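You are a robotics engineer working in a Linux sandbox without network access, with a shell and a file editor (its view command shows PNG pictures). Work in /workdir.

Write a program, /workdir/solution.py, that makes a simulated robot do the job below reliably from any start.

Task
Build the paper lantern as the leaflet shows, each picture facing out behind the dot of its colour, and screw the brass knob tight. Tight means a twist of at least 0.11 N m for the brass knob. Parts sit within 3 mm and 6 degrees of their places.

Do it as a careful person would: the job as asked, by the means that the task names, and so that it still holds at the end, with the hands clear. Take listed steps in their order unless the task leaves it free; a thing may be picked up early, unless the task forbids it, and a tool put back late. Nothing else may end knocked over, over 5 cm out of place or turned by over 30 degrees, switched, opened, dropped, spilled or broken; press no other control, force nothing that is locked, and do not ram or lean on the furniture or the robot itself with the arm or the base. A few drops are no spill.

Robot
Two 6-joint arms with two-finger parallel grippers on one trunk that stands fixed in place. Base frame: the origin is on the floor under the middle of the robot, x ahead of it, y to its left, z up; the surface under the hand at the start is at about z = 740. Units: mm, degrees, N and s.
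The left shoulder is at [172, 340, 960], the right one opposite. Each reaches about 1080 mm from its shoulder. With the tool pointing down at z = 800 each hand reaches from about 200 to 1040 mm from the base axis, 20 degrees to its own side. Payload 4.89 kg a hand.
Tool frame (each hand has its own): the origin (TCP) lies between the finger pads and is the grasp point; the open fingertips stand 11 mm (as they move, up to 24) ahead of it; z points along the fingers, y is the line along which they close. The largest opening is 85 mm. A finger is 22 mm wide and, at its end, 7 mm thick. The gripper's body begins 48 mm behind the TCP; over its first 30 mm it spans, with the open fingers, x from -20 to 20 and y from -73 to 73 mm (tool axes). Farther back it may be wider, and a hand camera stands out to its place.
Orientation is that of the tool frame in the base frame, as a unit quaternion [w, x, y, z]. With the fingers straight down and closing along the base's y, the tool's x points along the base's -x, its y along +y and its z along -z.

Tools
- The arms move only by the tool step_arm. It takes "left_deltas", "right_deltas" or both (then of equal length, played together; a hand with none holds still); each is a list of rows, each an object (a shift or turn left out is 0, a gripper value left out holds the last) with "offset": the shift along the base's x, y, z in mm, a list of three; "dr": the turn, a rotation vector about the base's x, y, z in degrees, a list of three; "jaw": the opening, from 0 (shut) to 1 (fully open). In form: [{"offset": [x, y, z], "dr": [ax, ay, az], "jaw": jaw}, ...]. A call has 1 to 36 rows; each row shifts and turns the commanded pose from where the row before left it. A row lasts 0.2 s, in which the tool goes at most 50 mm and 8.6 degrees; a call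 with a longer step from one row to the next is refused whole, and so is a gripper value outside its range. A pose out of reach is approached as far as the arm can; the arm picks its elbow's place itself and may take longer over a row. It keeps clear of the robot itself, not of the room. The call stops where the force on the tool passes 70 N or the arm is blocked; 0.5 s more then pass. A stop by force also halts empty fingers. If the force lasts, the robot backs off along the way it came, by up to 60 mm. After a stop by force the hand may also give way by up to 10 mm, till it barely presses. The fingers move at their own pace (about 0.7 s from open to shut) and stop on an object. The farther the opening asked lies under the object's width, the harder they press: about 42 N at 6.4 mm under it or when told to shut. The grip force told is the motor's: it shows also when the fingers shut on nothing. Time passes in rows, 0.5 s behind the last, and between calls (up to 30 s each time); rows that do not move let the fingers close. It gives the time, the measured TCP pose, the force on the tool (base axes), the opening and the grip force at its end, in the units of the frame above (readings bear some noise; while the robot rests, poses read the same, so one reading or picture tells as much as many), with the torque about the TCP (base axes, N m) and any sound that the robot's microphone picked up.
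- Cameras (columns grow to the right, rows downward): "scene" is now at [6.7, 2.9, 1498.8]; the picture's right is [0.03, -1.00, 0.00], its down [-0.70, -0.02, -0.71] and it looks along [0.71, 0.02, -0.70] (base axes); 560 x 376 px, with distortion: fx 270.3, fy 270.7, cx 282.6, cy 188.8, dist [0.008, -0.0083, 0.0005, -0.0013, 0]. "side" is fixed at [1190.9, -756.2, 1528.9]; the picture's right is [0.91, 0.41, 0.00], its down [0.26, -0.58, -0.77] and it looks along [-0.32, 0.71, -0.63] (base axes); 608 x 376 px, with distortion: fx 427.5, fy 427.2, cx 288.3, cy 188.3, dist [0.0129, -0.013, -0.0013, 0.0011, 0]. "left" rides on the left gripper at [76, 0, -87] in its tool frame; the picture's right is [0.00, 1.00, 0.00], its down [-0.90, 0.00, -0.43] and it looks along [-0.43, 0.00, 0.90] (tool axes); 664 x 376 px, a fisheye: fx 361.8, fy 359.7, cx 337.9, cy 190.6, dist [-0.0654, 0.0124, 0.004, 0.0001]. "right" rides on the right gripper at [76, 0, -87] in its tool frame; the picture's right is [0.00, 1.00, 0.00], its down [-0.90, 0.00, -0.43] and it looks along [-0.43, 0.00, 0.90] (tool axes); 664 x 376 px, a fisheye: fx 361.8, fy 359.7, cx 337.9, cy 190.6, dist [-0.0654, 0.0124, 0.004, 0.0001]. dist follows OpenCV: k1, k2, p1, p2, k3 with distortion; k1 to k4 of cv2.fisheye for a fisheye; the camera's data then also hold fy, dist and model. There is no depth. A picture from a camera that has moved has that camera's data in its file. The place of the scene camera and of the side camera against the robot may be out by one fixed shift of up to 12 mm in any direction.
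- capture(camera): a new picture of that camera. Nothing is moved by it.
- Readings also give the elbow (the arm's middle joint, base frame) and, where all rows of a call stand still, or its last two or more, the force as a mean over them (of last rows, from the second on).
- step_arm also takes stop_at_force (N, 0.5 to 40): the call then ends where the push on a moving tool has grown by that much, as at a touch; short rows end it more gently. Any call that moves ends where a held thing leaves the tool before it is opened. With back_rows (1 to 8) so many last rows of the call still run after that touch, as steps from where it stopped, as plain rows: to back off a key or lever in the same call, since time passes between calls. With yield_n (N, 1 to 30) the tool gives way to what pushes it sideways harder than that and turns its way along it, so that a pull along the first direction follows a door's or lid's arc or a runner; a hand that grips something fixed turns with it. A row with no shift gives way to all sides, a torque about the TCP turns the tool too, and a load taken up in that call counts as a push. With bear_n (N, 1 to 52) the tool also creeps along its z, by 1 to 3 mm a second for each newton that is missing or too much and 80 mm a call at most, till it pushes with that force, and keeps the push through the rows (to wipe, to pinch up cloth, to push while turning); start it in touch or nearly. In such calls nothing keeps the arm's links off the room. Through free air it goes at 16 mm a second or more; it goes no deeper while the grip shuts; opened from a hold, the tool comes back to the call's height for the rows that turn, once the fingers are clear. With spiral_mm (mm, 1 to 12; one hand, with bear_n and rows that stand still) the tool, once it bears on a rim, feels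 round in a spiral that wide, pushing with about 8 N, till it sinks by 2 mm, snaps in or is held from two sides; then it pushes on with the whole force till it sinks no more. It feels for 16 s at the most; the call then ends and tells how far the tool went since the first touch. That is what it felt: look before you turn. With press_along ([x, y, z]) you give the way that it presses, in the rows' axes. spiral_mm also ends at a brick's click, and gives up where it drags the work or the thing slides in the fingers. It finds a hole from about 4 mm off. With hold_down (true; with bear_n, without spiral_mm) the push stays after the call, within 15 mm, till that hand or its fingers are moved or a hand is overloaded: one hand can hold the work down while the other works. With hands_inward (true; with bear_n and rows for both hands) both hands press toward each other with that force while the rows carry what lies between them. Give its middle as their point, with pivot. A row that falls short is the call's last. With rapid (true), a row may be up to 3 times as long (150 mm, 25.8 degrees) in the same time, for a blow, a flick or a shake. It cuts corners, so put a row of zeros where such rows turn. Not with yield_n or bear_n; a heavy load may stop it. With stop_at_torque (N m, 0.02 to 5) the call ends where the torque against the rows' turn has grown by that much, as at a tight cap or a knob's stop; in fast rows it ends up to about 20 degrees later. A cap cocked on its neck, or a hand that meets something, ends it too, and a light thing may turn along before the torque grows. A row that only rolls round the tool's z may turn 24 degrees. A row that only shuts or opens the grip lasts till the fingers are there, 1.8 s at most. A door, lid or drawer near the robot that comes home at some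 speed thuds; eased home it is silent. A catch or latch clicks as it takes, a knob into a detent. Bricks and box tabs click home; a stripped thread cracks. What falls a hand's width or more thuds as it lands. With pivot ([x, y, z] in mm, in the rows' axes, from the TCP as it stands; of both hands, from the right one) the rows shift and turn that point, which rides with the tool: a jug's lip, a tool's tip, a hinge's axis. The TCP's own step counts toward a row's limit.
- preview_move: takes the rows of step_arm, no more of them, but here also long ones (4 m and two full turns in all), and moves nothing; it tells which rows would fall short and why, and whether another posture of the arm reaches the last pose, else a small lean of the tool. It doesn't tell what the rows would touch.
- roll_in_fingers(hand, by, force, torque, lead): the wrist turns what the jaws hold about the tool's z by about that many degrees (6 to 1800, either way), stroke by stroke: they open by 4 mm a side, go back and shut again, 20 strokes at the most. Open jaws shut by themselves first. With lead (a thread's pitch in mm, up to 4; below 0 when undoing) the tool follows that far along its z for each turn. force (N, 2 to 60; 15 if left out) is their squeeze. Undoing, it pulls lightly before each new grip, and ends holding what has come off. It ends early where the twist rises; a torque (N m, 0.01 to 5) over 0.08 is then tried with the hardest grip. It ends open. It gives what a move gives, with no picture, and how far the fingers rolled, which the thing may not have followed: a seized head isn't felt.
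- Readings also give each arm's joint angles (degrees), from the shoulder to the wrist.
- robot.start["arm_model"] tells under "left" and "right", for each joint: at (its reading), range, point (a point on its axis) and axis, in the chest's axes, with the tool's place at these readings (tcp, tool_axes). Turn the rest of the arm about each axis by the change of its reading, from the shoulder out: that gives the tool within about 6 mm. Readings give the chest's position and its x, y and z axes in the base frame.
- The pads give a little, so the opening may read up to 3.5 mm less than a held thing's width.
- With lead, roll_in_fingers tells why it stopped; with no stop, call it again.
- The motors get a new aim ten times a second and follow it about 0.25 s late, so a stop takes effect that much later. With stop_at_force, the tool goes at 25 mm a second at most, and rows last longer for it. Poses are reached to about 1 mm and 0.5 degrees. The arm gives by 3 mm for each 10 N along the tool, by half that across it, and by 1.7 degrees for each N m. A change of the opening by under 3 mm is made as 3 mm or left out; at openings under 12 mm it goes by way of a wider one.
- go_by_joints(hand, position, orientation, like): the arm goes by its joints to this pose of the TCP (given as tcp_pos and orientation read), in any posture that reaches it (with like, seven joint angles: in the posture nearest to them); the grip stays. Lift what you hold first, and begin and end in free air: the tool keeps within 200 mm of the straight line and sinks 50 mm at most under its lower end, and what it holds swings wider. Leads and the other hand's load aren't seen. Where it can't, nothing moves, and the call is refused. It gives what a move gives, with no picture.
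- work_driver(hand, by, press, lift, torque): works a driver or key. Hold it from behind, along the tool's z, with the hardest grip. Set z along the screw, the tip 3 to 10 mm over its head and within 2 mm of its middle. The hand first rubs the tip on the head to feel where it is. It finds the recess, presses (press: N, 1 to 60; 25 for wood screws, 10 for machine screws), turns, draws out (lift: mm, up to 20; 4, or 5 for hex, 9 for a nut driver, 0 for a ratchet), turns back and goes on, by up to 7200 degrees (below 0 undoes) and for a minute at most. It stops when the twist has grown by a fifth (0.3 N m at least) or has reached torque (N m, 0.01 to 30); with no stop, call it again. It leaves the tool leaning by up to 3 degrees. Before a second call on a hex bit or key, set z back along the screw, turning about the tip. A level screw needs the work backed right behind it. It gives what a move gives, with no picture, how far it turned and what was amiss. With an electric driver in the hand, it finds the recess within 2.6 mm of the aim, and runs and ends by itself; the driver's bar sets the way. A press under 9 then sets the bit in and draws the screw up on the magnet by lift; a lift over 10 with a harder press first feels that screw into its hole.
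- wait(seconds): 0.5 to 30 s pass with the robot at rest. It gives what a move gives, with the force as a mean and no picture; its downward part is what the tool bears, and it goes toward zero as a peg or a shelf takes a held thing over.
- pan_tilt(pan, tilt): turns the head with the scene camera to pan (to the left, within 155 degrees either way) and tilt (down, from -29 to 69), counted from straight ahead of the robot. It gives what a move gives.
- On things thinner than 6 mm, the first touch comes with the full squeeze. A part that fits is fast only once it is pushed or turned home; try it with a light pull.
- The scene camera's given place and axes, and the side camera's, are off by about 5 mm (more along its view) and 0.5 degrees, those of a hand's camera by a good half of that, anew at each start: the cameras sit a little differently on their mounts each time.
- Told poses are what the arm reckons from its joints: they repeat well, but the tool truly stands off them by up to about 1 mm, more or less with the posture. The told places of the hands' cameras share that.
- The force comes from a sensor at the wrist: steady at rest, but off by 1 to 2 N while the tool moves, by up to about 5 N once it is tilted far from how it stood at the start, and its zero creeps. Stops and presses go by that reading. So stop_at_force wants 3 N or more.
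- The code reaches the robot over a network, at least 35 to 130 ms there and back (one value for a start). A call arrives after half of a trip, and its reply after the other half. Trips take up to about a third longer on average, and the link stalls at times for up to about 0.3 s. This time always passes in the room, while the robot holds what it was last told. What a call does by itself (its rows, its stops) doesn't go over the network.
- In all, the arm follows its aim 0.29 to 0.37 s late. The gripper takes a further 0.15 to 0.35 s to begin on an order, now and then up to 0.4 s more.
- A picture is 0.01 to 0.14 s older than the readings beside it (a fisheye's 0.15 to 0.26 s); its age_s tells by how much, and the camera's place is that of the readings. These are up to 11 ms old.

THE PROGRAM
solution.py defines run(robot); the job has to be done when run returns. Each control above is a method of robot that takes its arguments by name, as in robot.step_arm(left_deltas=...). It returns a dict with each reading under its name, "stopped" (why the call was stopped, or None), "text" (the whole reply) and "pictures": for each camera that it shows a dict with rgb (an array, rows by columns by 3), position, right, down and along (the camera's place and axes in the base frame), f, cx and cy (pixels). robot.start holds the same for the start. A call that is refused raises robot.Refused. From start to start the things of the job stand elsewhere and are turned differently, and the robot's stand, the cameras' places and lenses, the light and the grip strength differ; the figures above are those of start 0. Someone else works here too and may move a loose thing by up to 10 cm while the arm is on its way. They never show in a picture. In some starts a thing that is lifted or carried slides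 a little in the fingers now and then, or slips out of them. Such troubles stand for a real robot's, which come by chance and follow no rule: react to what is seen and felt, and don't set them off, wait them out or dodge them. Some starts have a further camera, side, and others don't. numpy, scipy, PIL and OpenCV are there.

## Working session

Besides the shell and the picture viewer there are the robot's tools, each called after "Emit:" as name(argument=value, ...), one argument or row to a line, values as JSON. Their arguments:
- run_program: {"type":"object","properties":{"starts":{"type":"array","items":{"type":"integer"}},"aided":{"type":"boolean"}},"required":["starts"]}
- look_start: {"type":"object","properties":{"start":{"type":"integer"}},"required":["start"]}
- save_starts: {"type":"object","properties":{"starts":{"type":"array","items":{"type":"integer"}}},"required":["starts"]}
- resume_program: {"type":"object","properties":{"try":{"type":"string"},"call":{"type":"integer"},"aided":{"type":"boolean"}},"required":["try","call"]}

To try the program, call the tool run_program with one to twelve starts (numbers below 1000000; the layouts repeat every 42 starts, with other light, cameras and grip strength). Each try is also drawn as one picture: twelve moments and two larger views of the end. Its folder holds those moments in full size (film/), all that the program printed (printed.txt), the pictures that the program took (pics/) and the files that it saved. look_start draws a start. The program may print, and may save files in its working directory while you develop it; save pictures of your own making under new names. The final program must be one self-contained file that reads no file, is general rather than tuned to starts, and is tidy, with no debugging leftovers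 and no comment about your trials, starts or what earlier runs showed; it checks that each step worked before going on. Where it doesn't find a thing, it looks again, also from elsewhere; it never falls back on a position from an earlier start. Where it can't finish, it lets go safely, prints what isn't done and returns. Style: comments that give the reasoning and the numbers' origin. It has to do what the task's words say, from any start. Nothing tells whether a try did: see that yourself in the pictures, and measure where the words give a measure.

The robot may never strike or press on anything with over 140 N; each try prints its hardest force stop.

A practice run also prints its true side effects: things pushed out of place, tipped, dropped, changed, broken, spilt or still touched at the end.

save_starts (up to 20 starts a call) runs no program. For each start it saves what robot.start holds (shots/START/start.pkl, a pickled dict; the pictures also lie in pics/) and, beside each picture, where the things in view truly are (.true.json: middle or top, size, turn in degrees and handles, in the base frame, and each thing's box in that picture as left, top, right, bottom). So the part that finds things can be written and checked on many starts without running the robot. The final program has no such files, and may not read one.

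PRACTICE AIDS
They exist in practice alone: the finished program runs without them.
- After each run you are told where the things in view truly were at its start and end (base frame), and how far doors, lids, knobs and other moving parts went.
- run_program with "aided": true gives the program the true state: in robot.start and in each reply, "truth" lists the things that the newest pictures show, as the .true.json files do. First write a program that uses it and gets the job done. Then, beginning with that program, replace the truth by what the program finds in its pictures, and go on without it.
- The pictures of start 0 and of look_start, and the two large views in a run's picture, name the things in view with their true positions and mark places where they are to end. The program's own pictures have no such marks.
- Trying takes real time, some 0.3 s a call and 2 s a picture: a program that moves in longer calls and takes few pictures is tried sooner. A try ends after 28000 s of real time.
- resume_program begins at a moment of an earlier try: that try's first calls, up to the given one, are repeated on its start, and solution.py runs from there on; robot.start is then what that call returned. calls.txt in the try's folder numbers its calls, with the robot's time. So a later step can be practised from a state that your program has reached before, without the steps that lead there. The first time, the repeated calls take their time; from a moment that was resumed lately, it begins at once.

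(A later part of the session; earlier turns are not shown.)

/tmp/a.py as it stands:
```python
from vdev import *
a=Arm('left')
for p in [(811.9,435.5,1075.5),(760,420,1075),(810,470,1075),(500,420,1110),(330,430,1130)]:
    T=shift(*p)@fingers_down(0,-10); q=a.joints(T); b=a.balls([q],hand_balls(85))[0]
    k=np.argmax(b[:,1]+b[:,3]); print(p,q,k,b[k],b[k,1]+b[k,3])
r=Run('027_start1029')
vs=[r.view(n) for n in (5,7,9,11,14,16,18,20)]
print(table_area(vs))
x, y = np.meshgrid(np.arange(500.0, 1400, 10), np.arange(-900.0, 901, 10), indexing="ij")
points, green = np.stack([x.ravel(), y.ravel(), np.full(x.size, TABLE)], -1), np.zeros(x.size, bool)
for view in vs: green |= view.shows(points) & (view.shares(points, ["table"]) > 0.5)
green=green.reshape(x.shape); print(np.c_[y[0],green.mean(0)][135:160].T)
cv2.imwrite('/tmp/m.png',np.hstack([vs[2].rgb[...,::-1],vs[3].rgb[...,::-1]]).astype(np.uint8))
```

View /tmp/m.png

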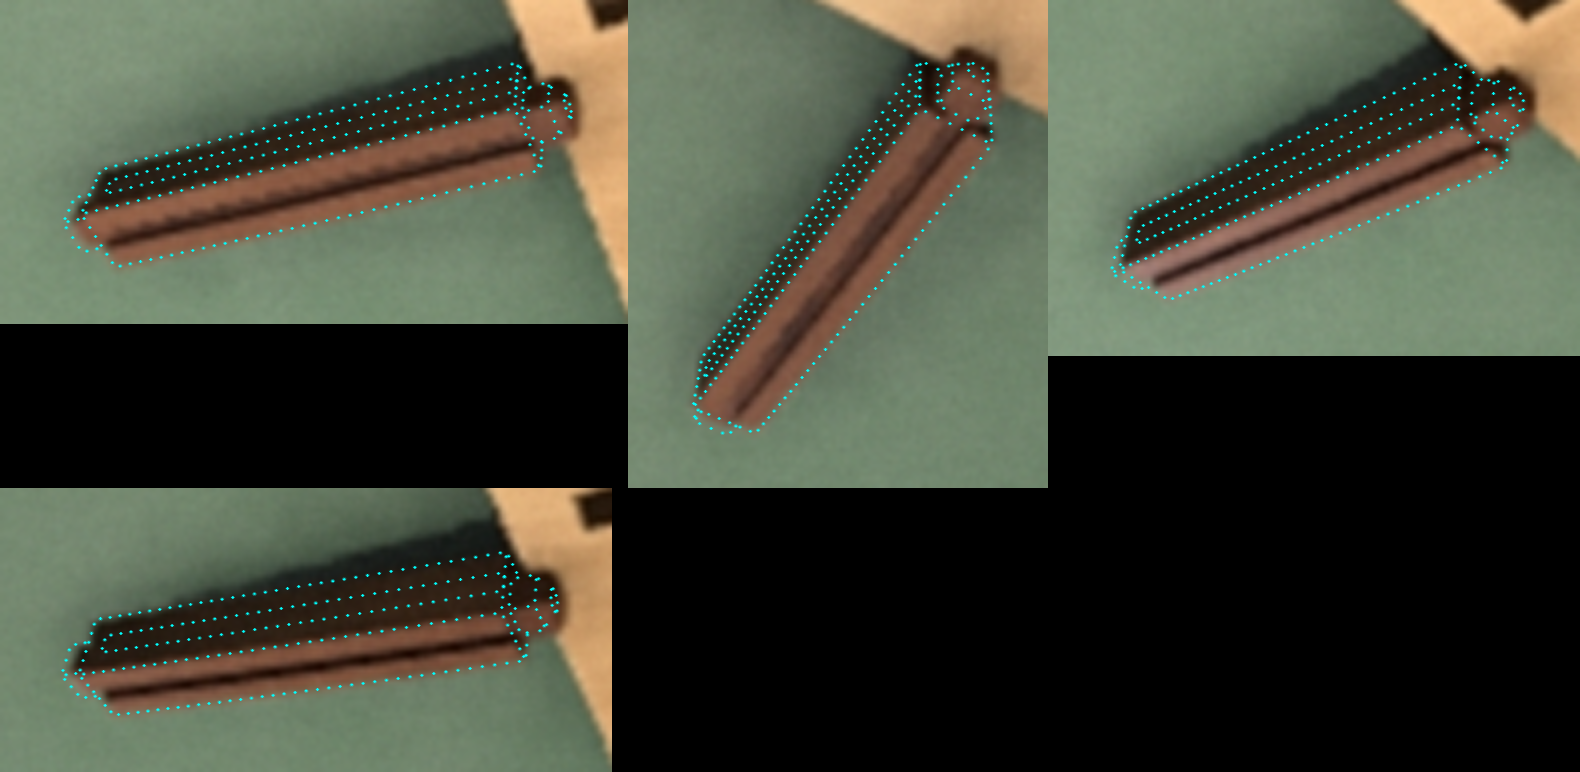

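```bash
cd /workdir/dev; echo $PYTHONPATH; cat > /workdir/dev/py <<'E'
#!/bin/bash
cd /workdir/dev; OMP_NUM_THREADS=1 PYTHONPATH=/workdir/dev:$PYTHONPATH exec python "$@"
E
chmod +x py; ./py /tmp/a.py
```

```text
(811.9, 435.5, 1075.5) [-10.83  44.54  35.48  70.19  91.87 -10.67] 31 [ 729.52  561.36 1330.89   45.  ] 606.3599770233341
(760, 420, 1075) [-10.4   34.35  52.8   77.31  91.8  -10.25] 31 [ 678.57  546.79 1330.41   45.  ] 591.7900228861928
(810, 470, 1075) [-13.33  44.4   35.83  70.49  92.3  -13.14] 31 [ 722.22  590.31 1330.23   45.  ] 635.3082660150693
(500, 420, 1110) [-16.14  -3.66  96.45  83.18  92.77 -15.91] 31 [ 406.45  533.8  1365.02   45.  ] 578.796496708411
(330, 430, 1130) [-27.25 -28.9  111.32  73.51  94.56 -26.9 ] 31 [ 216.88  515.44 1383.81   45.  ] 560.4378102041702
(250, np.float64(1140.0), np.float64(-730.0), np.float64(540.0))
[[450.   460.   470.   480.   490.   500.   510.   520.   530.   540.   550.   560.   570.   580.   590.   600.   610.   620.   630.   640.   650.   660.   670.
  680.   690.  ]
 [  0.7    0.7    0.7    0.71   0.71   0.71   0.71   0.71   0.71   0.71   0.41   0.17   0.     0.     0.     0.     0.     0.     0.     0.     0.     0.     0.
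    0.     0.  ]]
```

View /tmp/m.png

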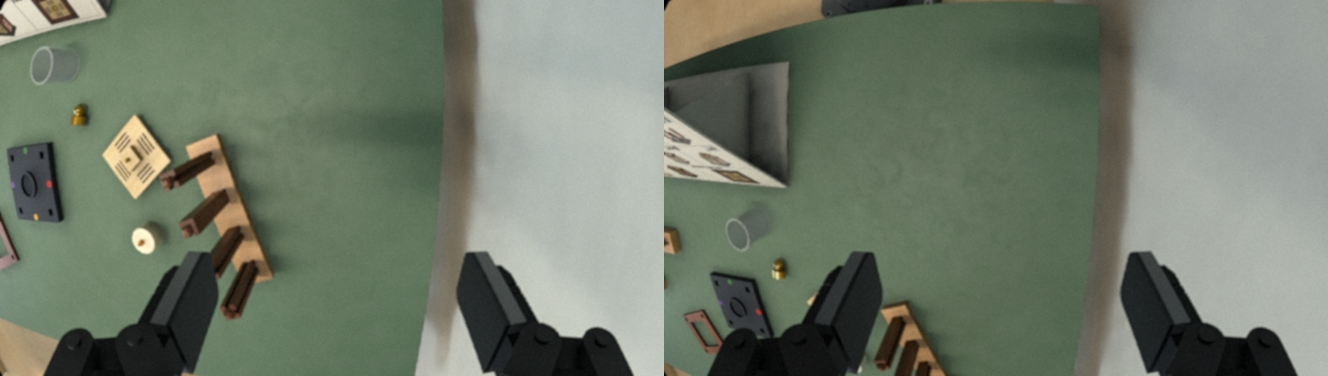

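```bash
cd /workdir/dev; cat src/60_grips.py src/75_watch.py
```

```text
# ----------------------------------------------------------------------------
# Choosing a hand and a grip
# ----------------------------------------------------------------------------

Grip = collections.namedtuple("Grip", "pose cost blind")
Plan = collections.namedtuple("Plan", "cost hand grip goal place")
NO_PLAN = Plan(np.inf, None, None, None, None)
ROUND, SQUARE = range(0, 360, 20), range(0, 360, 90)


def pinch(width, low, lean):
    """The tool's pose in a thing's frame, with the pads over its axis and their lowest corner at the height low."""
    back = 9.0  # the pads bear this far behind the tips
    height = low + back * np.cos(np.radians(lean)) + 11 * abs(np.sin(np.radians(lean)))
    return shift(z=height) @ fingers_down(0, lean) @ shift(z=back - fingertip(width))


def handle(kind, width, squeeze, spare, low, headings, most_lean, offsets=(), spots=(np.eye(4),), best_lean=0):
    """The jaws shut to squeeze under the thing's width and open to spare over it.

    A lean or an offset (along the heading, and up) buys reach at some cost. Leaning back hides
    the thing's lower end from the camera, which costs more where it has to be fitted in."""
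    kind.width, kind.shut, kind.opening, kind.grips = width, max(width - squeeze, 0), width + spare, []
    for spot, heading, (along, up), lean in itertools.product(spots, headings, [(0, 0), *offsets],
                                                              range(-most_lean, most_lean + 1, 5)):
        pose = inv(kind.rests[0]) @ spot @ turn(z=heading) @ shift(along, 0, up) @ pinch(width, low, lean)
        upright_lean = np.degrees(np.arctan2(-pose[2, 0], -pose[2, 2]))
        kind.grips.append(Grip(pose, ((lean - best_lean) / 20) ** 2 + 3 * abs(along) / kind.radius + up / 2,
                               ((upright_lean - np.clip(upright_lean, 0, most_lean)) / 10) ** 2))


# The fingers stay above the candle's ring; they take posts and panels by their upper ends,
# the frame by one bar, the lid by its boss and the knob by its collar. With some lean, the
# camera sees the lower end of a post or panel from the side, which tells better if it has slid.
handle(CANDLE, 38, 6, 24, 14, ROUND, 50, [(-6, 0)])
handle(CHIMNEY, 55, 5, 24, 38, ROUND, 50, [(-6, 0)])
handle(POST, 18, 8, 13, 90, SQUARE, 45, best_lean=10)
handle(PANEL, 4.2, 5, 16, 86, (0, 180), 60, [(-12, 0), (12, 0), (-12, 7), (12, 7)], best_lean=15)
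handle(FRAME, 22, 8, 20, 1.5, (0, 180), 45, [(-22, 0), (22, 0)], [T @ shift(0, 49) for T in QUARTERS])
handle(LID, 26, 8, 20, 13.5, SQUARE, 50)
handle(KNOB, 24.8, 8, 18, 2, ROUND, 35)
handle(LYING_CANDLE, 38, 6, 24, 5, (0, 180), 55, spots=[shift(9)])
handle(LYING_CHIMNEY, 55, 5, 24, 13, (0, 180), 55, spots=[shift(19)])
handle(LYING_POST, 18, 8, 13, 2, (0, 180), 55, spots=[shift(36)])
handle(LYING_KNOB, 24.8, 8, 18, 2, (), 0)
# On its side the knob is taken from over its tip, with the fingertips 6 mm past its axis. The
# least angle to that axis, 68 degrees, leaves the fingers' corners 1 mm over the table.
LYING_KNOB.grips = [Grip(shift(6, 0, 7) @ fingers_down(180, -angle) @ shift(z=-fingertip(24.8)), abs(angle - 103) / 30,
                         (angle - 68) / 6) for angle in range(68, 135, 5)]


def strain(hand, room, poses, opening):
    """What it costs to stand at these poses with that opening: near the joints' ends, or near other things."""
    joints = [hand.arm.joints(T) for T in poses]
    if any(q is None for q in joints):
        return np.inf
    balls = hand.arm.balls(joints, hand_balls(opening))
    gap = np.min(room.gaps(balls) / np.clip(balls[..., 3] / 12, 1, 4))  # links want more room than fingers
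    spare = np.minimum(joints - JOINT_LOW, JOINT_HIGH - joints).min()
    return np.inf if gap < 1 else 6 / gap + 3 * max(1 - spare / 20, 0) ** 2 + abs(joints[0][5]) / 300


def headroom(thing, grip, entry=0.0):
    """How far the tool rises to take its open fingers, or the thing, clear of the place where the thing rests."""
    tips = apply(thing.pose @ grip, [(x, 0, fingertip(thing.kind.opening)) for x in (-11, 11)])[:, 2].min()
    low, high = thing.heights
    return max(high + 14 - tips, LOW_THINGS + 8 - min(low, tips), entry + 15)


class Planner:
    """Plans for one thing among the others as they stand; each tool pose is judged only once."""

    def __init__(self, bench, thing):
        self.kind, self.known = thing.kind, {}
        self.rooms = {hand: bench.room(hand, thing) for hand in bench.hands}
        self.grips = sorted(thing.kind.grips, key=lambda grip: grip.cost)

    def cost_at(self, hand, pose, grip, entry):
        tool = pose @ grip
        key = hand, entry, *np.round(tool[:3], 2).ravel()
            self.known[key] = np.inf
            if hand.arm.joints(tool) is not None:
                rise = headroom(Thing(self.kind, pose), grip, entry)
                line = [shift(z=z) @ tool for z in (0, rise, rise / 2, 12)]
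                self.known[key] = strain(hand, self.rooms[hand], line, self.kind.opening)

    def plan(self, start, place, most=np.inf):
        """The least costly hand, grip and goal for a straight lift from one place and a straight descent into another."""
        best, goals = NO_PLAN, variants(self.kind, place)
        for (grip, cost, blind), hand in itertools.product(self.grips, self.rooms):
            cost += blind * (place.entry > 0)
            if cost < most:
                cost += self.cost_at(hand, start.pose, grip, start.entry)
            for goal in goals:
                if cost < most and cost + self.cost_at(hand, goal, grip, place.entry) < most:
                    best = Plan(cost + self.cost_at(hand, goal, grip, place.entry), hand, grip, goal, place)
                    most = best.cost
        return best


def variants(kind, place):
    """The poses in a place in which a thing of this kind looks the same."""
    period = (kind.upright if tilt_of(place.pose) < 45 else kind).period
    return [yawed(place.pose, angle) for angle in range(0, 360, period or 20)]


def slots_of(holder):
    _, slots, depth = HOLDERS[holder.kind]
    return [Place(holder.pose @ T, depth, (holder,)) for T in slots]


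def sockets_of(base):
    return [Place(base.pose @ T, SOCKET_DEPTH, (base,)) for T in SOCKETS]


def free_spots(bench, thing):
    """Places on the table with room round them, well apart from each other."""
    spots = np.array([(x, y, TABLE + 10) for x in range(450, 851, 25) for y in range(-450, 451, 25)], float)
    balls = np.c_[spots, np.zeros(len(spots))][:, None]
    gaps = bench.room(bench.hands[0], thing, floor=0).clearance(balls) - 1.42 * thing.kind.radius
    # Roomy spots at an easy distance from the robot come first, and among those the nearer ones.
    merit = (np.minimum(gaps, 110) - 0.3 * abs(spots[:, 0] - 650)
             - 0.05 * np.linalg.norm(spots - thing.pose[:3, 3], axis=1))
    merit[gaps <= 30], chosen = -np.inf, []
    while len(chosen) < 6 and merit.max() > -np.inf:
        chosen.append(spots[merit.argmax()])
        merit[np.linalg.norm(spots - chosen[-1], axis=1) < 120] = -np.inf
    return [Place(standing(x, y, TABLE, yaw) @ thing.kind.rests[0], 0.0, ()) for x, y, _ in chosen
            for yaw in range(0, thing.kind.period or 1, 45)]


def stopovers(bench, thing):
    """Places to put a thing down so as to take it anew: free slots and sockets, or free spots of table."""
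    kind = POST if thing.kind is LYING_POST else thing.kind
    places = [place for holder in bench.all(*HOLDERS) if HOLDERS[holder.kind][0] is kind
              for place in slots_of(holder)] + sockets_of(*bench.all(BASE)) * (kind is POST)
    places = [place._replace(pose=place.pose @ T) for place in places for T in (QUARTERS if kind is POST else QUARTERS[::2])
              if all(apart(place.pose, other.pose)[0] > 20 for other in bench.all(kind) if other is not thing)]
    return places if thing.kind in (POST, PANEL) else places + free_spots(bench, thing)


def choose(bench, thing, seat, later=()):
    """The plan for a thing's next move: to its seat, or to a stopover where that makes it much easier.

    later holds the things that will stand in the lantern by the time this one goes in."""
    now, start = Planner(bench, thing), thing.place._replace(pose=thing.pose)
    bench.things += later
    then, places = Planner(bench, thing), stopovers(bench, thing)
    del bench.things[len(bench.things) - len(later):]
    best = then.plan(start, seat)
    most = best.cost - 6  # a second pick is worth as much as a lean of 50 degrees
    for place in places:
        second = then.plan(place, seat, most)
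        if second.hand:
            first = now.plan(start, place, most - second.cost)
            if first.hand:
                best, most = first, first.cost + second.cost - 0.5
    return best
# ----------------------------------------------------------------------------
# Keeping track of things at close range
# ----------------------------------------------------------------------------

SEEN = 0.56  # close up, 0.65 and more of a thing's outline lies on edges; 0.5 at most where it is not there


def group_of(bench, thing):
    """The things that move as one with this one, the leading one first, and the kind that they form."""
    holders = [support for support in thing.place.supports if support.kind in HOLDERS]
    if not holders:
        return [thing], thing.kind
    holder = holders[0]
    parts = [part for part in bench.things if holder in part.place.supports]
    return [holder, *parts], filled(holder.kind, [(part.kind, inv(holder.pose) @ part.pose) for part in parts])


def move_group(group, pose):
    motion = pose @ inv(group[0].pose)
    for thing in group:
        thing.pose = motion @ thing.pose


def confirm(bench, thing, view, reach):
    """Measure the pose of a resting thing anew; raises Lost where the view does not show it there."""
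    group, kind = group_of(bench, thing)
    turns = (0, -4, 4) if kind.period and kind.radius < 50 else (0,)
    pose, support = settle(kind, [view], [yawed(group[0].pose, a) for a in turns], reach, bench.blocks(*group))
    if support > SEEN:
        move_group(group, pose)
    if support <= SEEN or len(group) > 1 and not follow(bench, thing, [view]):
        raise Lost(f"the {thing.name} is not where it was")


def search(bench, thing):
    """Find a thing that has been moved or has fallen: round its last place first, then all over the table."""
    group, kind = group_of(bench, thing)
    others = [other for other in bench.things if other not in group]
    x, y = group[0].pose[:2, 3]
    reach = 130 + kind.radius  # it may have been moved by 100 mm
    bench.unknown = [cuboid(reach, reach, TABLE, TABLE + np.ptp(thing.heights) + 10, x, y, is_round=True)]
    around = np.array([point for radius in (50, 110) for point in circle(radius, TABLE + 5, x, y)])
    views = []
    for attempt in range(6):
        if attempt < 4:
            views.append(bench.look_at(around, UP, 330, *group, tried=views))
            area = near(bench, group[0].pose, reach)
        else:
            views += overview(bench, 70 * (attempt - 4))
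            area = bench.area
        pose, score, form = max(((*find(form, views, cover(others), area), form) for form in kind.forms),
                                key=lambda option: option[1])
        if score > SURE and attempt > 0:
            move_group(group, pose)
            if len(group) == 1:
                thing.kind, thing.place = form, Place(pose, 0.0, ())
            bench.unknown = []
            return
    raise Trouble(f"the {thing.name} is nowhere to be seen")


def tell_ends(bench, post):
    """Measure a lying post closely, and which end is its foot: the tenon there is 2 mm longer, and blunt."""
    flip, blocks = shift(z=66) @ turn(x=180) @ shift(z=-66), bench.blocks(post)
    shaft, views, votes = Shape().box(8.9, 8.9, 11, 121), [], 0.0
    while len(views) < 2 or abs(votes) < 0.3 and len(views) < 5:
        views.append(bench.look_at(apply(post.pose, [(-9, 0, 0), (-9, 0, 130)]), UP, 210, post, tried=views))
        pose, _ = refine(shaft, views[-1:], sweep(shaft, views[-1:], [post.pose], 4, blocks), [1, 1, 2, 1, 1, 1], blocks)
        kept, flipped = (refine(TENONS, views[-1:], T, [0.2, 0.2, 0.2, 0, 0, 0], blocks, reaches=[1.5])[1]
                         for T in (pose, pose @ flip))
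        votes += kept - flipped  # about 0.2 in a good picture
    post.pose, _ = settle(LYING_POST, views, [post.pose @ flip if votes < 0 else post.pose], 4, blocks)


def by_the_base(bench, view):
    """Correct a fresh picture's pose, and with it the hand's, by where it shows the fixed base."""
    hand, (base,) = view.hand, bench.all(BASE)
    seen, _ = refine(BASE.shape, [view], base.pose, [1.2, 1.2, 1, 0.15, 0.15, 0.2], bench.blocks(base),
                     reaches=(4, 3, 2, 1.5))
    view.correction = hand.correction = base.pose @ inv(seen) @ hand.correction
    if hand.load:
        hand.load.pose = hand.pose @ inv(hand.grip)
    return view


def follow(bench, part, views):
    """Measure a part in a holder or in the lantern anew, which may have shifted within its play; gives whether it was seen."""
    spreads = [0.7, 0.7, 0.2, 0.5, 0.5, 2] if part.kind in (POST, PANEL) else [1.5, 1.5, 0.5, 0.5, 0.5, 1.5]
    shape, blocks = part.kind.shape, bench.blocks(part)
    leans = (0, -0.7, 0.7, -1.4, 1.4) if part.kind is PANEL else (0,)
    shifted = sweep(shape, views, [part.pose @ turn(x=a) for a in leans], 5, blocks)
    kept, moved = (refine(shape, views, T, spreads, blocks) for T in (part.pose, shifted))
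    pose, support = moved if moved[1] > kept[1] + 0.04 else kept
    if support > SEEN:
        part.pose = pose
    return support > SEEN


def stands(bench, part, views):
    """Whether a part is seen in its place in the lantern: in these pictures, or else in up to three from elsewhere."""
    pieces = part.kind.shape.pieces[::7]
    points, normals = apply(part.pose, pieces[:, 0]), unit(pieces[:, 2:].sum(1)) @ part.pose[:3, :3].T
    for _ in range(3):
        if views and follow(bench, part, views[-1:]):
            return True
        views.append(by_the_base(bench, bench.look_at(points, normals, 240, tried=views)))
    return follow(bench, part, views[-1:])


def measure_grip(bench, hand, view):
    """Measure how the held thing sits: it can slide down along the pads and swing between them."""
    thing, blocks = hand.load, bench.blocks(hand.load)
    shape, pads = thing.kind.shape, hand.pose @ shift(z=fingertip(hand.gap) - 9)
    pose, _ = refine(shape, [view], thing.pose, [0, 0.5, 0, 0.7, 0, 0.7], blocks, pads)
    # The camera looks along the pads, so only the edges that run across the picture tell of a slide.
    points, _, normals, lengths = shape.outline(view, inv(view.pose) @ pose, blocks)
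    weights = lengths * normals[:, 1] ** 2
    drops, drifts = np.array(list(itertools.product(np.arange(-2, 15, 0.4), np.arange(-1.5, 1.6, 0.5)))).T
    slides = np.outer(drifts, unit(np.cross(pads[:3, 1], UP))) - np.outer(drops, UP)
    hang = np.linalg.norm((pose - pads)[:3, 3] @ pads[:3, ::2])
    options = []
    for angle in np.arange(-16, 16.1, 0.4):
        swung = pads @ turn(y=angle) @ inv(pads) @ pose
        scores = view.edginess(view.pixels(apply(swung, points) + slides[:, None]), normals) @ weights
        # Its weight pulls the thing down, and keeps what hangs far below the pads from swinging.
        scores *= 1 - 0.008 * abs(drops) - 0.06 * abs(drifts) - (0.004 + 0.0009 * hang) * abs(angle)
        options.append((scores.max(), shift(*slides[scores.argmax()]) @ swung))
    pose, support = refine(shape, [view], max(options, key=lambda option: option[0])[1], [1, 0.5, 1, 0.7, 1.5, 0.7],
                           blocks, pads)
    if support > 0.45:
        thing.pose, hand.grip = pose, inv(pose) @ hand.pose


def sway(place, before):
    """The level motion that takes a place's mouth along with its supports, from their poses `before`."""
    old, new = [], []
    for support, pose in zip(place.supports, before):
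        height = place.pose[2, 3] + place.entry - pose[2, 3]
        corners = rectangle(support.kind.radius, support.kind.radius, height)
        old += list(apply(pose, corners) @ [1, 1j, 0])
        new += list(apply(support.pose, corners) @ [1, 1j, 0])
    middle, moved = np.mean(old), np.mean(new)
    angle = np.angle(np.sum((np.array(new) - moved) * np.conj(np.array(old) - middle)), deg=True)
    return standing(moved.real, moved.imag, 0, angle) @ shift(-middle.real, -middle.imag)
```

```bash
cd /workdir/dev; cat src/80_moves.py; cat p_drop.py
```

```text
# ----------------------------------------------------------------------------
# Taking and placing
# ----------------------------------------------------------------------------

TOUCH = 4.0  # N; the force reading is off by up to 2 N while the tool moves
# The tightest fit, panel in groove, has 0.6 mm of play to each side: taps 0.9 mm apart cannot miss it.
TAPS = sorted(itertools.product(0.9 * np.arange(-2, 3), repeat=2), key=lambda tap: np.hypot(tap[0], 1.1 * tap[1]))[:21]


def take(bench, thing, plan):
    """Pick a thing up and lift it clear, looking at it on the way down."""
    hand, kind = plan.hand, thing.kind
    rise = headroom(thing, plan.grip)
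    if not bench.travel(hand, shift(z=rise) @ thing.pose @ plan.grip, kind.opening):
        raise Trouble(f"there is no free way to the {thing.name}")
    confirm(bench, thing, hand.look(), 8)
    hand.move(shift(z=rise - 2) @ thing.pose @ plan.grip)
    if hand.feel(shift(z=3) @ thing.pose @ plan.grip, 5, 1.5 * TOUCH):
        raise Lost(f"the fingers met something on their way to the {thing.name}")
    confirm(bench, thing, hand.look(), 4)
    hand.move(thing.pose @ plan.grip)
    # The closing pads centre the thing and square it up; the other errors stay in the grip.
    error = inv(thing.pose @ plan.grip) @ hand.pose
    hand.jaw(kind.shut)
    if not hand.holds(thing):
        raise Lost(f"the fingers closed to {hand.gap:.0f} mm, not on the {thing.name}")
    hand.load, hand.grip = thing, plan.grip @ shift(error[0, 3], 0, error[2, 3]) @ turn(y=rotvec(error)[1])
    rise, thing.place = headroom(thing, plan.grip, thing.place.entry), Place(thing.pose, 0.0, ())
    if hand.feel(shift(z=rise) @ thing.pose @ hand.grip, 5, 20):
        raise Trouble(f"the {thing.name} does not come free")


def aim(bench, hand, place, goal):
    """Look at the held thing and at its place; gives the pose in which it should meet the place's mouth."""
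    in_lantern = any(support.kind not in HOLDERS for support in place.supports)
    view = by_the_base(bench, hand.look()) if in_lantern else hand.look()
    measure_grip(bench, hand, view)
    before = [support.place.pose if in_lantern else support.pose for support in place.supports]
    for support in place.supports:
        if support.kind in HOLDERS:
            confirm(bench, support, view, 4)
        elif support.kind is not BASE:
            follow(bench, support, [view])
    return sway(place, before) @ goal if place.supports else goal


def feel_in(hand, mouth, goal, entry, rim):
    """Lower the held thing through the mouth of its place, which it would meet at the height rim over the goal.

    Gives whether it went in. Its height rests on the measured grip, so it only serves to tell rim from floor."""
    def lower(pose, to, step, force):
        return hand.feel(shift(z=to) @ pose @ hand.grip, step, force)

    def height():
        return hand.load.pose[2, 3] - goal[2, 3]

    # Each short step takes out the error that the one before has left.
    if any(lower(mouth, *stage, TOUCH) for stage in ((rim + 4, 5), (rim + 2, 1), (max(entry - 8, -3), 1))):
        if entry and height() > max(rim - entry / 2, entry - 4):
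            return False
    if height() > 15:
        lower(goal, 4, 5, 3 * TOUCH)  # grooves rub
    for _ in range(2):
        if height() > 1 or apart(hand.load.pose, goal)[0] > 1.5:
            lower(goal, -3, 1, 1.5 * TOUCH)
    return not entry or height() < rim - entry / 2


def has_caught(bench, hand, lid):
    """Whether the held knob has caught on its thread: then a light pull takes the lid along."""
    low = hand.pose
    pose, _ = refine(LID.shape, [hand.look()], lid.pose, [1.5, 1.5, 1.5, 0.5, 0.5, 1], bench.blocks(lid))
    # The lid stays in the frame, into which it sinks by 7 mm. The first move may only take the push off.
    for _ in range(2):
        hand.move(shift(z=4) @ low)
    view = hand.look()
    stayed, came = (refine(LID.shape, [view], T, [0.5, 0.5, 0.3, 0.3, 0.3, 0.3], bench.blocks(lid), reaches=[1.5])[1]
                    for T in (pose, shift(*(hand.pose - low)[:3, 3]) @ pose))
    if stayed > came + 0.1:
        return False
    hand.feel(shift(z=-3) @ low, 1, TOUCH)
    return True


def let_go(hand):
    """Open the fingers and rise clear of what they held."""
    thing, hand.load = hand.load, None
    hand.jaw(thing.kind.opening)
    hand.rise(headroom(thing, hand.grip))


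def put(bench, hand, place, goal):
    """Carry the held thing to a place, feel it in and let go."""
    thing = hand.load
    if not bench.travel(hand, shift(z=headroom(Thing(thing.kind, goal), hand.grip, place.entry)) @ goal @ hand.grip):
        raise Trouble(f"there is no free way for the {thing.name}")
    highest = -np.inf  # of the tool at a touch, which shows a slide that the pictures have missed
    for count, (a, b) in enumerate(TAPS[:1] + TAPS):
        if count % 5 == 1 or not count:
            mouth = aim(bench, hand, place, goal)
        rim = place.entry + np.clip(highest - (goal @ hand.grip)[2, 3] - place.entry, 0, 12)
        tap = shift(b, a)
        if thing.kind is PANEL:
            # Along its own plane a panel is led by the posts' tapered tops, and a holder's slot is 4 mm too long.
            tap = shift(y=a) @ (turn(z=np.degrees(b / PITCH)) if len(place.supports) == 2 else shift(3 * b))
        entered = feel_in(hand, mouth @ tap, goal @ tap, place.entry, rim)
        if place.supports and place.supports[0].kind is LID:
            entered = has_caught(bench, hand, *place.supports)  # the knob sinks too little for its height to tell
        if entered:
            let_go(hand)
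            thing.rest_in(place._replace(pose=goal))
            return
        highest = max(highest, hand.pose[2, 3])
        hand.rise(max(highest, (goal @ hand.grip)[2, 3] + rim) + 7 - hand.pose[2, 3])
    raise Trouble(f"the {thing.name} does not go in")


def set_down(bench, hand):
    """Put what a hand still holds on a free spot of the table."""
    planner = Planner(bench, hand.load)
    options = [(planner.cost_at(hand, goal, hand.grip, 0.0), place, goal)
               for place in free_spots(bench, hand.load) for goal in variants(hand.load.kind, place)]
    cost, place, goal = min(options, key=lambda option: option[0], default=(np.inf, None, None))
    if cost == np.inf:
        raise Trouble(f"there is no free spot for the {hand.load.name}")
    put(bench, hand, place, goal)


def rake_strokes(bench, thing, tool):
    """The free strokes (first and last pose of the tool) that draw a thing 55 mm along with the tool's lower corner."""
    (_, (half_width, half_thickness, _), _), *_ = tool.kind.solids
    # The corner goes into the frame's opening, behind the lid's boss, and behind any other thing.
    behind, height = {FRAME: (-20, 3), LID: (27, 15)}.get(thing.kind, (thing.kind.radius + 8, 3))
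    room = bench.room(bench.hands[0], thing, tool, floor=0)
    for azimuth, tilt, flip in itertools.product(range(120, 241, 15), (-35, -20, 20, 35), (90, -90)):
        way = turn(z=azimuth)[:3, 0]
        corner = thing.pose[:3, 3] - (behind + half_thickness) * way
        first = standing(*corner[:2], TABLE + height, azimuth + flip) @ turn(y=tilt) @ shift(-np.sign(tilt) * half_width)
        swept = [shift(*by * way) for by in (15, 35, 55)]
        if min(room.clearance(np.array([filling(kind, T @ pose) for T in swept])).min()
               for kind, pose in ((tool.kind, first), (thing.kind, thing.pose))) > 20:
            yield first, shift(*65 * way) @ first, swept[-1] @ thing.pose


def rake(bench, thing):
    """Draw a thing nearer that lies just out of reach, with a post or panel that is then put back in its holder."""
    best, picker = (np.inf,), Planner(bench, thing)
    for tool in bench.things:
        if len(group_of(bench, tool)[0]) > 1 and len(group_of(bench, thing)[0]) == 1:
            planner, origin = Planner(bench, tool), tool.place._replace(pose=tool.pose)
            for first, last, drawn in rake_strokes(bench, thing, tool):
                cost = min(picker.cost_at(hand, drawn, grip.pose, 0.0) + grip.cost
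                           for hand in bench.hands for grip in picker.grips)
                plan = planner.plan(origin, Place(first, 1.0, ()), best[0] - cost) if cost < best[0] else NO_PLAN
                if plan.hand and planner.cost_at(plan.hand, last, plan.grip, 1.0) < np.inf:
                    best = plan.cost + cost, tool, origin, plan, last, drawn
    if best[0] == np.inf:
        raise Trouble(f"no hand can bring the {thing.name} to its place")
    _, tool, origin, plan, last, drawn = best
    hand = plan.hand
    try:
        take(bench, tool, plan)
        above = shift(z=headroom(Thing(tool.kind, plan.goal), hand.grip))
        if bench.travel(hand, above @ plan.goal @ hand.grip):
            measure_grip(bench, hand, hand.look())
            if not hand.feel(plan.goal @ hand.grip, 3, TOUCH):
                hand.feel(last @ hand.grip, 3, 1.5 * TOUCH)
                thing.pose = drawn
                hand.move(between(hand.pose, plan.goal @ hand.grip, 0.1))
            hand.move(above @ hand.pose, step=12)
        put(bench, hand, origin, origin.pose)
    except Trouble as trouble:
        recover(bench, hand, tool, trouble, origin, origin)
    search(bench, thing)


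def recover(bench, hand, thing, trouble, origin, target):
    """After a failed move from one place to another: put a held thing back, or find one that is lost."""
    print(f"Trying again: {trouble}.")
    if hand.load:
        try:
            put(bench, hand, origin, origin.pose)
        except Lost as further:
            trouble = further
    if not isinstance(trouble, Lost):
        return
    hand.jaw(thing.kind.opening)
    hand.rise(np.clip(thing.heights[1] + 50 - hand.pose[2, 3], 20, max(TABLE + 230 - hand.pose[2, 3], 20)))
    if len(group_of(bench, thing)[0]) == 1:
        kind, spot = thing.kind, thing.pose[:2, 3]
        for place in (origin, target):
            # Over the mouth of a place it may just have slid in.
            if place.supports and np.linalg.norm(place.pose[:2, 3] - spot) < 15:
                thing.rest_in(place)
                if stands(bench, thing, []):
                    return
        thing.kind = kind
        thing.rest_in(Place(standing(*spot, TABLE) @ kind.rests[0], 0.0, ()))
    search(bench, thing)
    if thing.kind is LYING_POST:
        tell_ends(bench, thing)


def install(bench, thing, seat, later=()):
    """Bring a thing to its seat and see that it stands there. With `later`, only as far as a stopover."""
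    for _ in range(10):
        plan = choose(bench, thing, seat, later)
        if not plan.hand:
            rake(bench, thing)
            continue
        if later and plan.place is seat:
            return
        origin = thing.place._replace(pose=thing.pose)
        try:
            take(bench, thing, plan)
            put(bench, plan.hand, plan.place, plan.goal)
            if plan.place is seat:
                view = by_the_base(bench, plan.hand.look())
                for support in seat.supports:
                    if support.kind is not BASE:
                        follow(bench, support, [view])
                if not stands(bench, thing, [view]):
                    raise Lost(f"the {thing.name} is not seen in its place")
        except Trouble as trouble:
            recover(bench, plan.hand, thing, trouble, origin, plan.place._replace(pose=plan.goal))
        if thing.kind is PLAIN_POST:
            read_grooves(bench, thing, [])
        for goal in variants(thing.kind, seat):
            if thing.place.supports == seat.supports and np.all(np.less(apart(thing.pose, goal), 10)):
                thing.place = seat._replace(pose=goal)
                return
    raise Trouble(f"the {thing.name} could not be put in")
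# practice only: let things fall on purpose to try the recovery
import random
rng=random.Random(os.getcwd())
TODROP={'post':2,'candle':1,'chimney':1,'frame':1,'lid':1,'knob':1}
_travel=Bench.travel
def travel(b,hand,T,opening=None):
    t=hand.load
    if t and TODROP.get(t.name) and t is not STATE.get('dropped'):
        TODROP[t.name]-=1; STATE['dropped']=t
        b.park(b.hands[hand is b.hands[0]]); hand.correction=np.eye(4); rows=hand.rows(b.way(hand,T)); k=rng.randrange(max(len(rows)-4,1))
        rows=rows[:k+4][:35]; rows[min(k,31)]['jaw']=min((t.kind.width+9)/85,1); log('DROP',t.name,'row',k); hand.play(rows+[{'jaw':t.kind.shut/85}])
    return _travel(b,hand,T,opening)
Bench.travel=travel
_install=install
def install(b,t,seat,later=()):
    if t.kind is PANEL: return
    try: _install(b,t,seat,later)
    except Trouble as e:
        print('GAVE UP',t.name,e); log('GAVE UP',t.name,e)
        if t.name in('post','frame','lid') or any(h.load for h in b.hands): raise
        b.unknown=[]
screw=inspect=lambda *a:None
```

```bash
cd /workdir/runs; grep -l leant 02[4-7]*/log.txt; grep -n -B8 -A2 leant 027_start1022/log.txt | grep -v 'tip err' | cut -c1-250 | head -60; grep -h -E 'DROP|GAVE|found|== choose post|ends' 027_start1022/log.txt | cut -c1-200
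```

```text
024_start491/log.txt
027_start1022/log.txt
027_start1029/log.txt
246-#169 t=350  left_deltas=31 rows -> [694.1, -45.0, 858.9] F[3.6, 1.4, -2.0] T[-0.13, 0.07, -0.45] gap 54.4/19.7  
247-#170 capture left
248-   lantern (-0.1 -0.8 0.9|0.0 0.1 0.0) sup 0.94
249-   grip chimney (1.1 0.3 0.4|-0.4 -0.7 -0.1) sup 0.73 0.77 T[frosted d[ 0.4 -0.4  0.6] yaw 178.0/-40 tilt 0/0.2]
250-#171 t=352  left_deltas=9 rows stop_at_force=4.0 -> [692.9, -44.2, 823.9] F[3.9, 0.8, -1.0] T[-0.02, 0.2, -0.41] gap 54.4/19.5  
252-#172 t=354  left_deltas=4 rows stop_at_force=4.0 -> [693.8, -44.4, 821.4] F[4.2, 1.0, -0.8] T[-0.02, 0.22, -0.46] gap 54.4/19.6  
254:#173 t=357  left_deltas=11 rows stop_at_force=4.0 -> [693.9, -44.5, 818.5] F[3.9, 1.1, -1.5] T[-0.07, 0.14, -0.43] gap 54.4/19.7  the left forearm leant on something, up to 69 N: hardest press of base, trunk or arm so far:69 N
256:#174 t=358  left_deltas=11 rows stop_at_force=6.0 -> [694.8, -44.7, 819.6] F[3.3, 1.0, -1.6] T[-0.07, 0.09, -0.37] gap 54.4/19.7 stopped in row 4 (left hand): the arm was blocked (forearm on something outside) the left forearm leant on something,
258:#175 t=360  left_deltas=12 rows stop_at_force=6.0 -> [695.7, -45.1, 822.2] F[3.5, 1.0, -1.6] T[-0.09, 0.1, -0.4] gap 54.4/19.2 stopped in row 7 (left hand): the arm was blocked (forearm on something outside) the left forearm leant on something, u
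260:#176 t=361  left_deltas=3 rows -> [695.8, -44.8, 827.5] F[4.3, 0.6, -1.8] T[-0.1, 0.11, -0.41] gap 54.4/19.2  the left forearm leant on something, up to 23 N: hardest press of base, trunk or arm so far:80 N
261-#177 capture left
262-   lantern (-0.3 -0.6 0.4|0.0 0.0 0.1) sup 0.93
263-   grip chimney (-0.8 0.2 -0.5|0.1 0.2 -0.0) sup 0.77 0.77 T[frosted d[-1.3  0.4 -0.7] yaw 178.0/-40 tilt 1/0.8]
264-#178 t=362  left_deltas=2 rows stop_at_force=4.0 -> [695.0, -44.6, 826.4] F[4.2, 0.6, -2.1] T[-0.1, 0.09, -0.4] gap 54.4/19.2  hardest press of base, trunk or arm so far:80 N
266-#179 t=364  left_deltas=4 rows stop_at_force=4.0 -> [694.0, -44.5, 824.9] F[4.4, 0.6, -1.3] T[-0.03, 0.18, -0.42] gap 54.4/18.7  hardest press of base, trunk or arm so far:80 N
268:#180 t=368  left_deltas=14 rows stop_at_force=4.0 -> [696.2, -43.3, 832.8] F[4.1, 1.3, -2.5] T[-0.15, 0.01, -0.48] gap 54.4/19.1 stopped in row 14 (left hand): the arm was blocked (forearm on something outside) the left forearm leant on something
270-#181 t=369  left_deltas=3 rows -> [696.2, -43.4, 840.0] F[3.9, 1.5, -2.4] T[-0.18, 0.05, -0.5] gap 54.4/19.1  hardest press of base, trunk or arm so far:80 N
271-#182 t=370  left_deltas=2 rows stop_at_force=4.0 -> [693.0, -45.1, 836.3] F[4.0, 1.0, -1.8] T[-0.09, 0.11, -0.4] gap 54.4/19.4  hardest press of base, trunk or arm so far:80 N
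273-#183 t=372  left_deltas=3 rows stop_at_force=4.0 -> [694.1, -46.2, 834.7] F[3.8, 1.0, -1.3] T[-0.02, 0.15, -0.43] gap 54.4/19.3  hardest press of base, trunk or arm so far:80 N
275:#184 t=377  left_deltas=23 rows stop_at_force=4.0 -> [693.6, -47.2, 820.7] F[3.9, 1.8, -1.5] T[-0.09, 0.11, -0.54] gap 54.4/19.1 stopped in row 22 (left hand): TOUCH the left forearm leant on something, up to 43 N: hardest press of base, trunk or
277:#185 t=379  left_deltas=13 rows stop_at_force=6.0 -> [695.5, -45.1, 820.4] F[4.1, 1.6, -1.0] T[-0.07, 0.18, -0.53] gap 54.4/18.7 stopped in row 11 (left hand): the arm was blocked (forearm on something outside) the left forearm leant on something
279:#186 t=381  left_deltas=12 rows stop_at_force=6.0 -> [696.3, -44.9, 823.0] F[3.9, 1.5, -1.5] T[-0.11, 0.14, -0.49] gap 54.4/19.2 stopped in row 7 (left hand): the arm was blocked (forearm on something outside) the left forearm leant on something,
281:#187 t=383  left_deltas=1 rows -> [696.9, -45.2, 823.4] F[3.9, 1.1, -0.9] T[-0.12, 0.09, -0.42] gap 79.6/0.3  the left forearm leant on something, up to 26 N: hardest press of base, trunk or arm so far:84 N
282:#188 t=385  left_deltas=6 rows -> [697.0, -44.5, 861.4] F[4.2, 0.9, -1.7] T[-0.14, 0.03, -0.47] gap 79.6/0.1  the left forearm leant on something, up to 20 N: hardest press of base, trunk or arm so far:84 N
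283-#189 capture left
284-   lantern (-0.4 -0.6 0.8|0.0 0.0 0.1) sup 0.63
DROP candle row 4
GAVE UP candle the candle is nowhere to be seen
DROP chimney row 3
   found LYING_CHIMNEY [609.7 -61.9 767.5] T[frosted d[-0.3 -0.5 -0.5] yaw 89.0/179 tilt 90/90.0]
== choose post [752.6 314.2 747. ]  left lean 10 cost 0.8 SEAT 0.1s
DROP post row 10
   found LYING_POST [782.4 -72.9 747.4] T[grooved d[-0.1  0.8  0.9] yaw -154.0/-85 tilt 90/87.8]
   ends tilt 90 T[grooved d[0.1 0.6 0.4] yaw -154.0/12 tilt 90/89.9]
== choose post [782.2 -73.2 749.2]  None 3.2s
GAVE UP post no hand can bring the post to its place
```

```bash
cd /workdir/dev; cat hooks.py; cat src/85_knob.py
```

```text
CFG=json.load(open('/workdir/dev/cfg.json'))
R=None; STATE={}
def log(*a):
    R.log.write(' '.join(str(x) for x in a)+'\n'); R.log.flush()
def six(D): return '(%.1f %.1f %.1f|%.1f %.1f %.1f)'%(*D[:3,3],*rotvec(D))
KN={k:v for k,v in list(globals().items()) if isinstance(v,Kind)}; NK={v:k for k,v in KN.items()}
def truth_of(thing):
    c=[t for t in R.seen if t['name'].endswith(thing.name.split()[-1] if 'holder' not in thing.name else thing.name)]
    if not c: return 'T-'
    t=min(c,key=lambda t:np.linalg.norm(np.array(t['centre'][:2])-thing.pose[:2,3]))
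    h={'post':65,'panel':53.8,'frame':5.2,'lid':17.5,'knob':16.5,'candle':25,'chimney':33}.get(thing.kind.name,0)
    return 'T[%s d%s yaw %s/%.0f tilt %s/%.1f]'%(t['name'].split()[0],apply(thing.pose,(0,0,h))-t['centre'],t['yaw'],yaw_of(thing.pose),t['tilt'],tilt_of(thing.pose))
def dump(bench):
    ix=lambda t:bench.things.index(t)
    return dict(things=[(NK[t.kind],t.pose,t.name,t.place.pose,t.place.entry,[ix(s) for s in t.place.supports]) for t in bench.things],walls=bench.walls,area=bench.area,
        cam=[h.camera_error for h in bench.hands],corr=[h.correction for h in bench.hands],arm=[h.arm_error for h in bench.hands],load=[(ix(h.load),h.grip) if h.load else None for h in bench.hands],
        dots=STATE.get('dots'),done=[ix(t) for t in STATE.get('done',[])],n=R.n)
def restore(bench,d):
    bench.things=[Thing(KN[k],p) for k,p,*_ in d['things']]; bench.walls=d['walls']; bench.area=d.get('area',(250,1200,-600,600))
    for t,(k,p,n,pp,e,s) in zip(bench.things,d['things']): t.name=n; t.place=Place(pp,e,tuple(bench.things[i] for i in s))
    for h,c,k,l,a in zip(bench.hands,d['cam'],d['corr'],d['load'],d['arm']):
        h.arm_error=a; h.camera_error=c; h.correction=k
        if l: h.load,h.grip=bench.things[l[0]],l[1]
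def wrap(name,before=None,after=None):
    f=globals()[name]
    def g(*a,**k):
        t0=time.process_time(); pre=before(*a,**k) if before else None
        try: r=f(*a,**k)
        except Trouble as e: log('   !!',name,type(e).__name__,e); raise
        if after: after(r,pre,time.process_time()-t0,*a,**k)
        return r
    globals()[name]=g
SUP=[]
wrap('refine',after=lambda r,p,dt,*a,**k:SUP.append(r[1]))
def sup():
    s='sup '+' '.join('%.2f'%x for x in SUP[-3:]); SUP.clear(); return s
wrap('find',after=lambda r,p,dt,kind,*a,**k:log('   find',kind.name,r[0][:3,3],'%.0f score %.2f %.1fs'%(yaw_of(r[0]),r[1],dt)))
wrap('calibrate',after=lambda r,p,dt,h,base,v:log('   cal',h.name,six(h.camera_error),six(r)))
wrap('read_grooves',after=lambda r,p,dt,b,t,v:log('   grooves',t.pose[:3,3],'%.0f'%yaw_of(t.pose),len(v)))
wrap('read_picture',after=lambda r,p,dt,b,t,v:log('   picture',t.pose[:3,3],'%.0f'%yaw_of(t.pose),np.round(r*100),len(v)))
wrap('choose',after=lambda p,_,dt,b,t,seat,later=():log('== choose',t.name,t.pose[:3,3],'later' if later else '',p.hand and '%s lean %.0f cost %.1f %s'%(p.hand.name,np.degrees(np.arcsin(-p.grip[2,0])),p.cost,'SEAT' if p.place is seat else p.goal[:3,3]),'%.1fs'%dt))
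wrap('confirm',lambda b,t,v,r:(SUP.clear(),t.pose)[1],lambda r,p,dt,b,t,v,_:log('   confirm',t.name,six(inv(p)@t.pose),sup(),truth_of(t)))
wrap('follow',lambda b,t,v:(SUP.clear(),t.pose)[1],lambda r,p,dt,b,t,v:log('   follow',t.name,r,'moved',six(inv(p)@t.pose),'off',six(inv(t.place.pose)@t.pose),sup(),truth_of(t)))
wrap('measure_grip',lambda b,h,v:(SUP.clear(),h.grip)[1],lambda r,p,dt,b,h,v:log('   grip',h.load.name,six(p@inv(h.grip)),sup(),truth_of(h.load)))
def _lal(v,p,dt,b,_):
    h=v.hand
    log('   lantern',six(inv(b.all(BASE)[0].pose)@h.correction@b.all(BASE)[0].pose),sup()); pickle.dump(dump(b),open('cap/%04d.state'%R.n,'wb'))
wrap('by_the_base',lambda *a:SUP.clear(),_lal)
_feel=Hand.feel
def feel(s,T,step,force):
    r=_feel(s,T,step,force)
    if s.load: log('      tip err',six(inv(T@inv(s.grip))@s.load.pose))
    return r
Hand.feel=feel
_look=Hand.look
def look(s):
    v=_look(s)
    if STATE.get('dots'): pickle.dump(dump(STATE['bench']),open('cap/%04d.state'%R.n,'wb'))
    return v
Hand.look=look
def checkpoint(bench,*a,**k):
    h=bench.hands[0]; h.play([{}]); pickle.dump(dump(bench),open('state_%04d.pkl'%R.n,'wb')); log('CHECKPOINT',R.n)
if CFG.get('checkpoints'): wrap('install',checkpoint); wrap('screw',checkpoint)
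_survey=survey
def survey(bench):
    STATE['bench']=bench
    if CFG.get('resume'):
        d=pickle.load(open(glob.glob('/workdir/runs/'+CFG['resume'])[0],'rb')); restore(bench,d); R.n=d['n']; STATE['dots']=d['dots']; STATE['done0']=[bench.things[i] for i in d['done']]
    else: STATE['dots']=_survey(bench)
    return STATE['dots']
_build=build
def build(bench,dots,done):
    STATE['done']=done; done+=STATE.get('done0',[]); return _build(bench,dots,done)
_run=run
def run(robot):
    global R
    R=Logged(robot,False); t0=time.time()
    if CFG.get('patch'): exec(open(CFG['patch']).read(),globals())
    try: _run(R)
    except Exception: print(traceback.format_exc()[-1500:])
    print('calls',R.n,'clock %.0f real %.0f cpu %.0f'%(R.last['clock'],time.time()-t0,time.process_time()))
wrap('has_caught',lambda *a:SUP.clear(),lambda r,p,dt,*a:log('   caught',r,sup()))

wrap('rake',lambda b,t:log('== RAKE',t.name,t.pose[:3,3]),lambda r,p,dt,b,t:log('   raked',t.pose[:3,3],truth_of(t)))
wrap('search',lambda b,t:log('== SEARCH',t.name,t.pose[:3,3]),lambda r,p,dt,b,t:log('   found',NK[t.kind],t.pose[:3,3],truth_of(t)))
wrap('tell_ends',after=lambda r,p,dt,b,t:log('   ends tilt %.0f'%tilt_of(t.pose),truth_of(t)))
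# ----------------------------------------------------------------------------
# Screwing the knob on
# ----------------------------------------------------------------------------

THREAD, TURNS = 1.0, 6  # mm a turn, and turns from the thread's start to the lid, as measured
# N m. On the lid the twist rises to a level of 0.15 to 0.2, over the 0.11 that is asked, and
# about 15 degrees on it climbs by 0.1 a degree. The reading is good to about 0.03.
SEATED, FIRM = 0.14, 0.24


def wrist_stroke(bench, knob):
    """A hand, and its grips from the start to the end of a clockwise stroke round the lantern's axis.

    No stroke is near a half turn, so each new grip centres the wobbly lantern in another direction."""
    planner, axis, options = Planner(bench, knob), knob.place.pose @ shift(z=-THREAD * TURNS), []
    for hand, lean, span, first in itertools.product(bench.hands, range(0, 36, 5), (270, 120, 90, 60), range(0, 360, 15)):
        grips = [turn(z=a) @ pinch(KNOB.width, 3, lean) for a in np.arange(first, first - span - 1, -7.5)]
        costs = [planner.cost_at(hand, axis, grip, 0.0) for grip in grips[::2]]
        if max(costs) < np.inf and np.abs(np.diff([hand.arm.joints(axis @ grip) for grip in grips[::2]], axis=0)).max() < 40:
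            options.append((max(costs) / 3 + lean / 10 + 240 / span, hand, [axis @ grip for grip in grips]))
    if not options:
        raise Trouble("no hand can turn the knob")
    return min(options, key=lambda option: option[0])[1:]


def tighten(hand, stroke, zero):
    """Turn degree by degree, as the twist cannot be stopped in time in a quick row; gives whether it is tight."""
    poses = [between(A, B, share) for A, B in zip(stroke[:7], stroke[1:]) for share in np.arange(7) / 7]
    twists = []
    for A, B in zip(poses, poses[1:]):
        # From pose to pose and not from the measured one, whose errors would add up against the held knob.
        hand.play([{"offset": list((B - A)[:3, 3]), "dr": list(rotvec(B @ inv(A)))}])
        twists.append(hand.torque[2] - zero)
        if twists[-1] > FIRM or len(twists) > 20 and min(twists[-20:]) > SEATED:
            return True
    return False


def spin(hand, stroke, pace):
    """Turn through a stroke at this pace (degrees a row); gives whether the twist has risen on the way."""
    # The hand sinks a little more than the thread, which presses the knob on with about 2 N.
    sinking = [shift(z=-z) @ T for z, T in zip(np.linspace(0, 1, len(stroke)), stroke)]
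    return bool(hand.play(hand.rows(sinking[1:], angle=pace), stop_at_torque=0.08))


def turn_back(hand, stroke):
    here = np.argmin([apart(hand.pose, T)[1] for T in stroke])
    if np.allclose(stroke[0][:3, 2], -UP):
        # Only the last joint turns, so the way back may be quick.
        hand.play(hand.rows(stroke[:here + 1:3][::-1], angle=25) + [{}, {}], rapid=True)
    else:
        hand.move(*stroke[here::-1])
    if apart(hand.pose, stroke[0])[0] > 1.5:
        hand.move(stroke[0])


def reach_knob(bench, hand, knob, grip):
    """Bring the open fingers down round the knob; gives whether it was seen there and nothing was in their way."""
    if not bench.travel(hand, shift(z=headroom(knob, inv(knob.pose) @ grip)) @ grip, KNOB.opening):
        raise Trouble("there is no free way to the knob")
    return (follow(bench, knob, [by_the_base(bench, hand.look())])
            and not hand.feel(shift(*(knob.pose - knob.place.pose)[:2, 3]) @ grip, 5, TOUCH))


def screw(bench, knob):
    """Turn the knob from above, stroke by stroke, until it is tight."""
    hand, stroke = wrist_stroke(bench, knob)
    for attempt in itertools.count():
        if reach_knob(bench, hand, knob, stroke[0]):
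            break
        hand.rise(30)
        if attempt == 2:
            raise Trouble("the fingers do not get round the knob")
        if not stands(bench, knob, []):
            seat = knob.place
            search(bench, knob)
            install(bench, knob, seat)
    span, seated, tight = 7.5 * (len(stroke) - 1), False, False
    for turned in np.arange(0, 2 * TURNS * 360, span):
        zero = hand.torque[2]
        hand.jaw(KNOB.shut)
        held = hand.holds(knob)
        if held and seated:
            seated, tight = False, tighten(hand, stroke, zero)
        elif held:
            seated = spin(hand, stroke, 8.0 if turned + span < TURNS * 360 - 40 else 2.6)
        hand.jaw(KNOB.opening)
        if tight or not held:
            break
        turn_back(hand, stroke)
    hand.rise(60)
    if not tight:
        raise Trouble("the knob does not get tight")
    knob.pose = knob.place.pose @ shift(z=-THREAD * TURNS)
    knob.place = knob.place._replace(pose=knob.pose)
```

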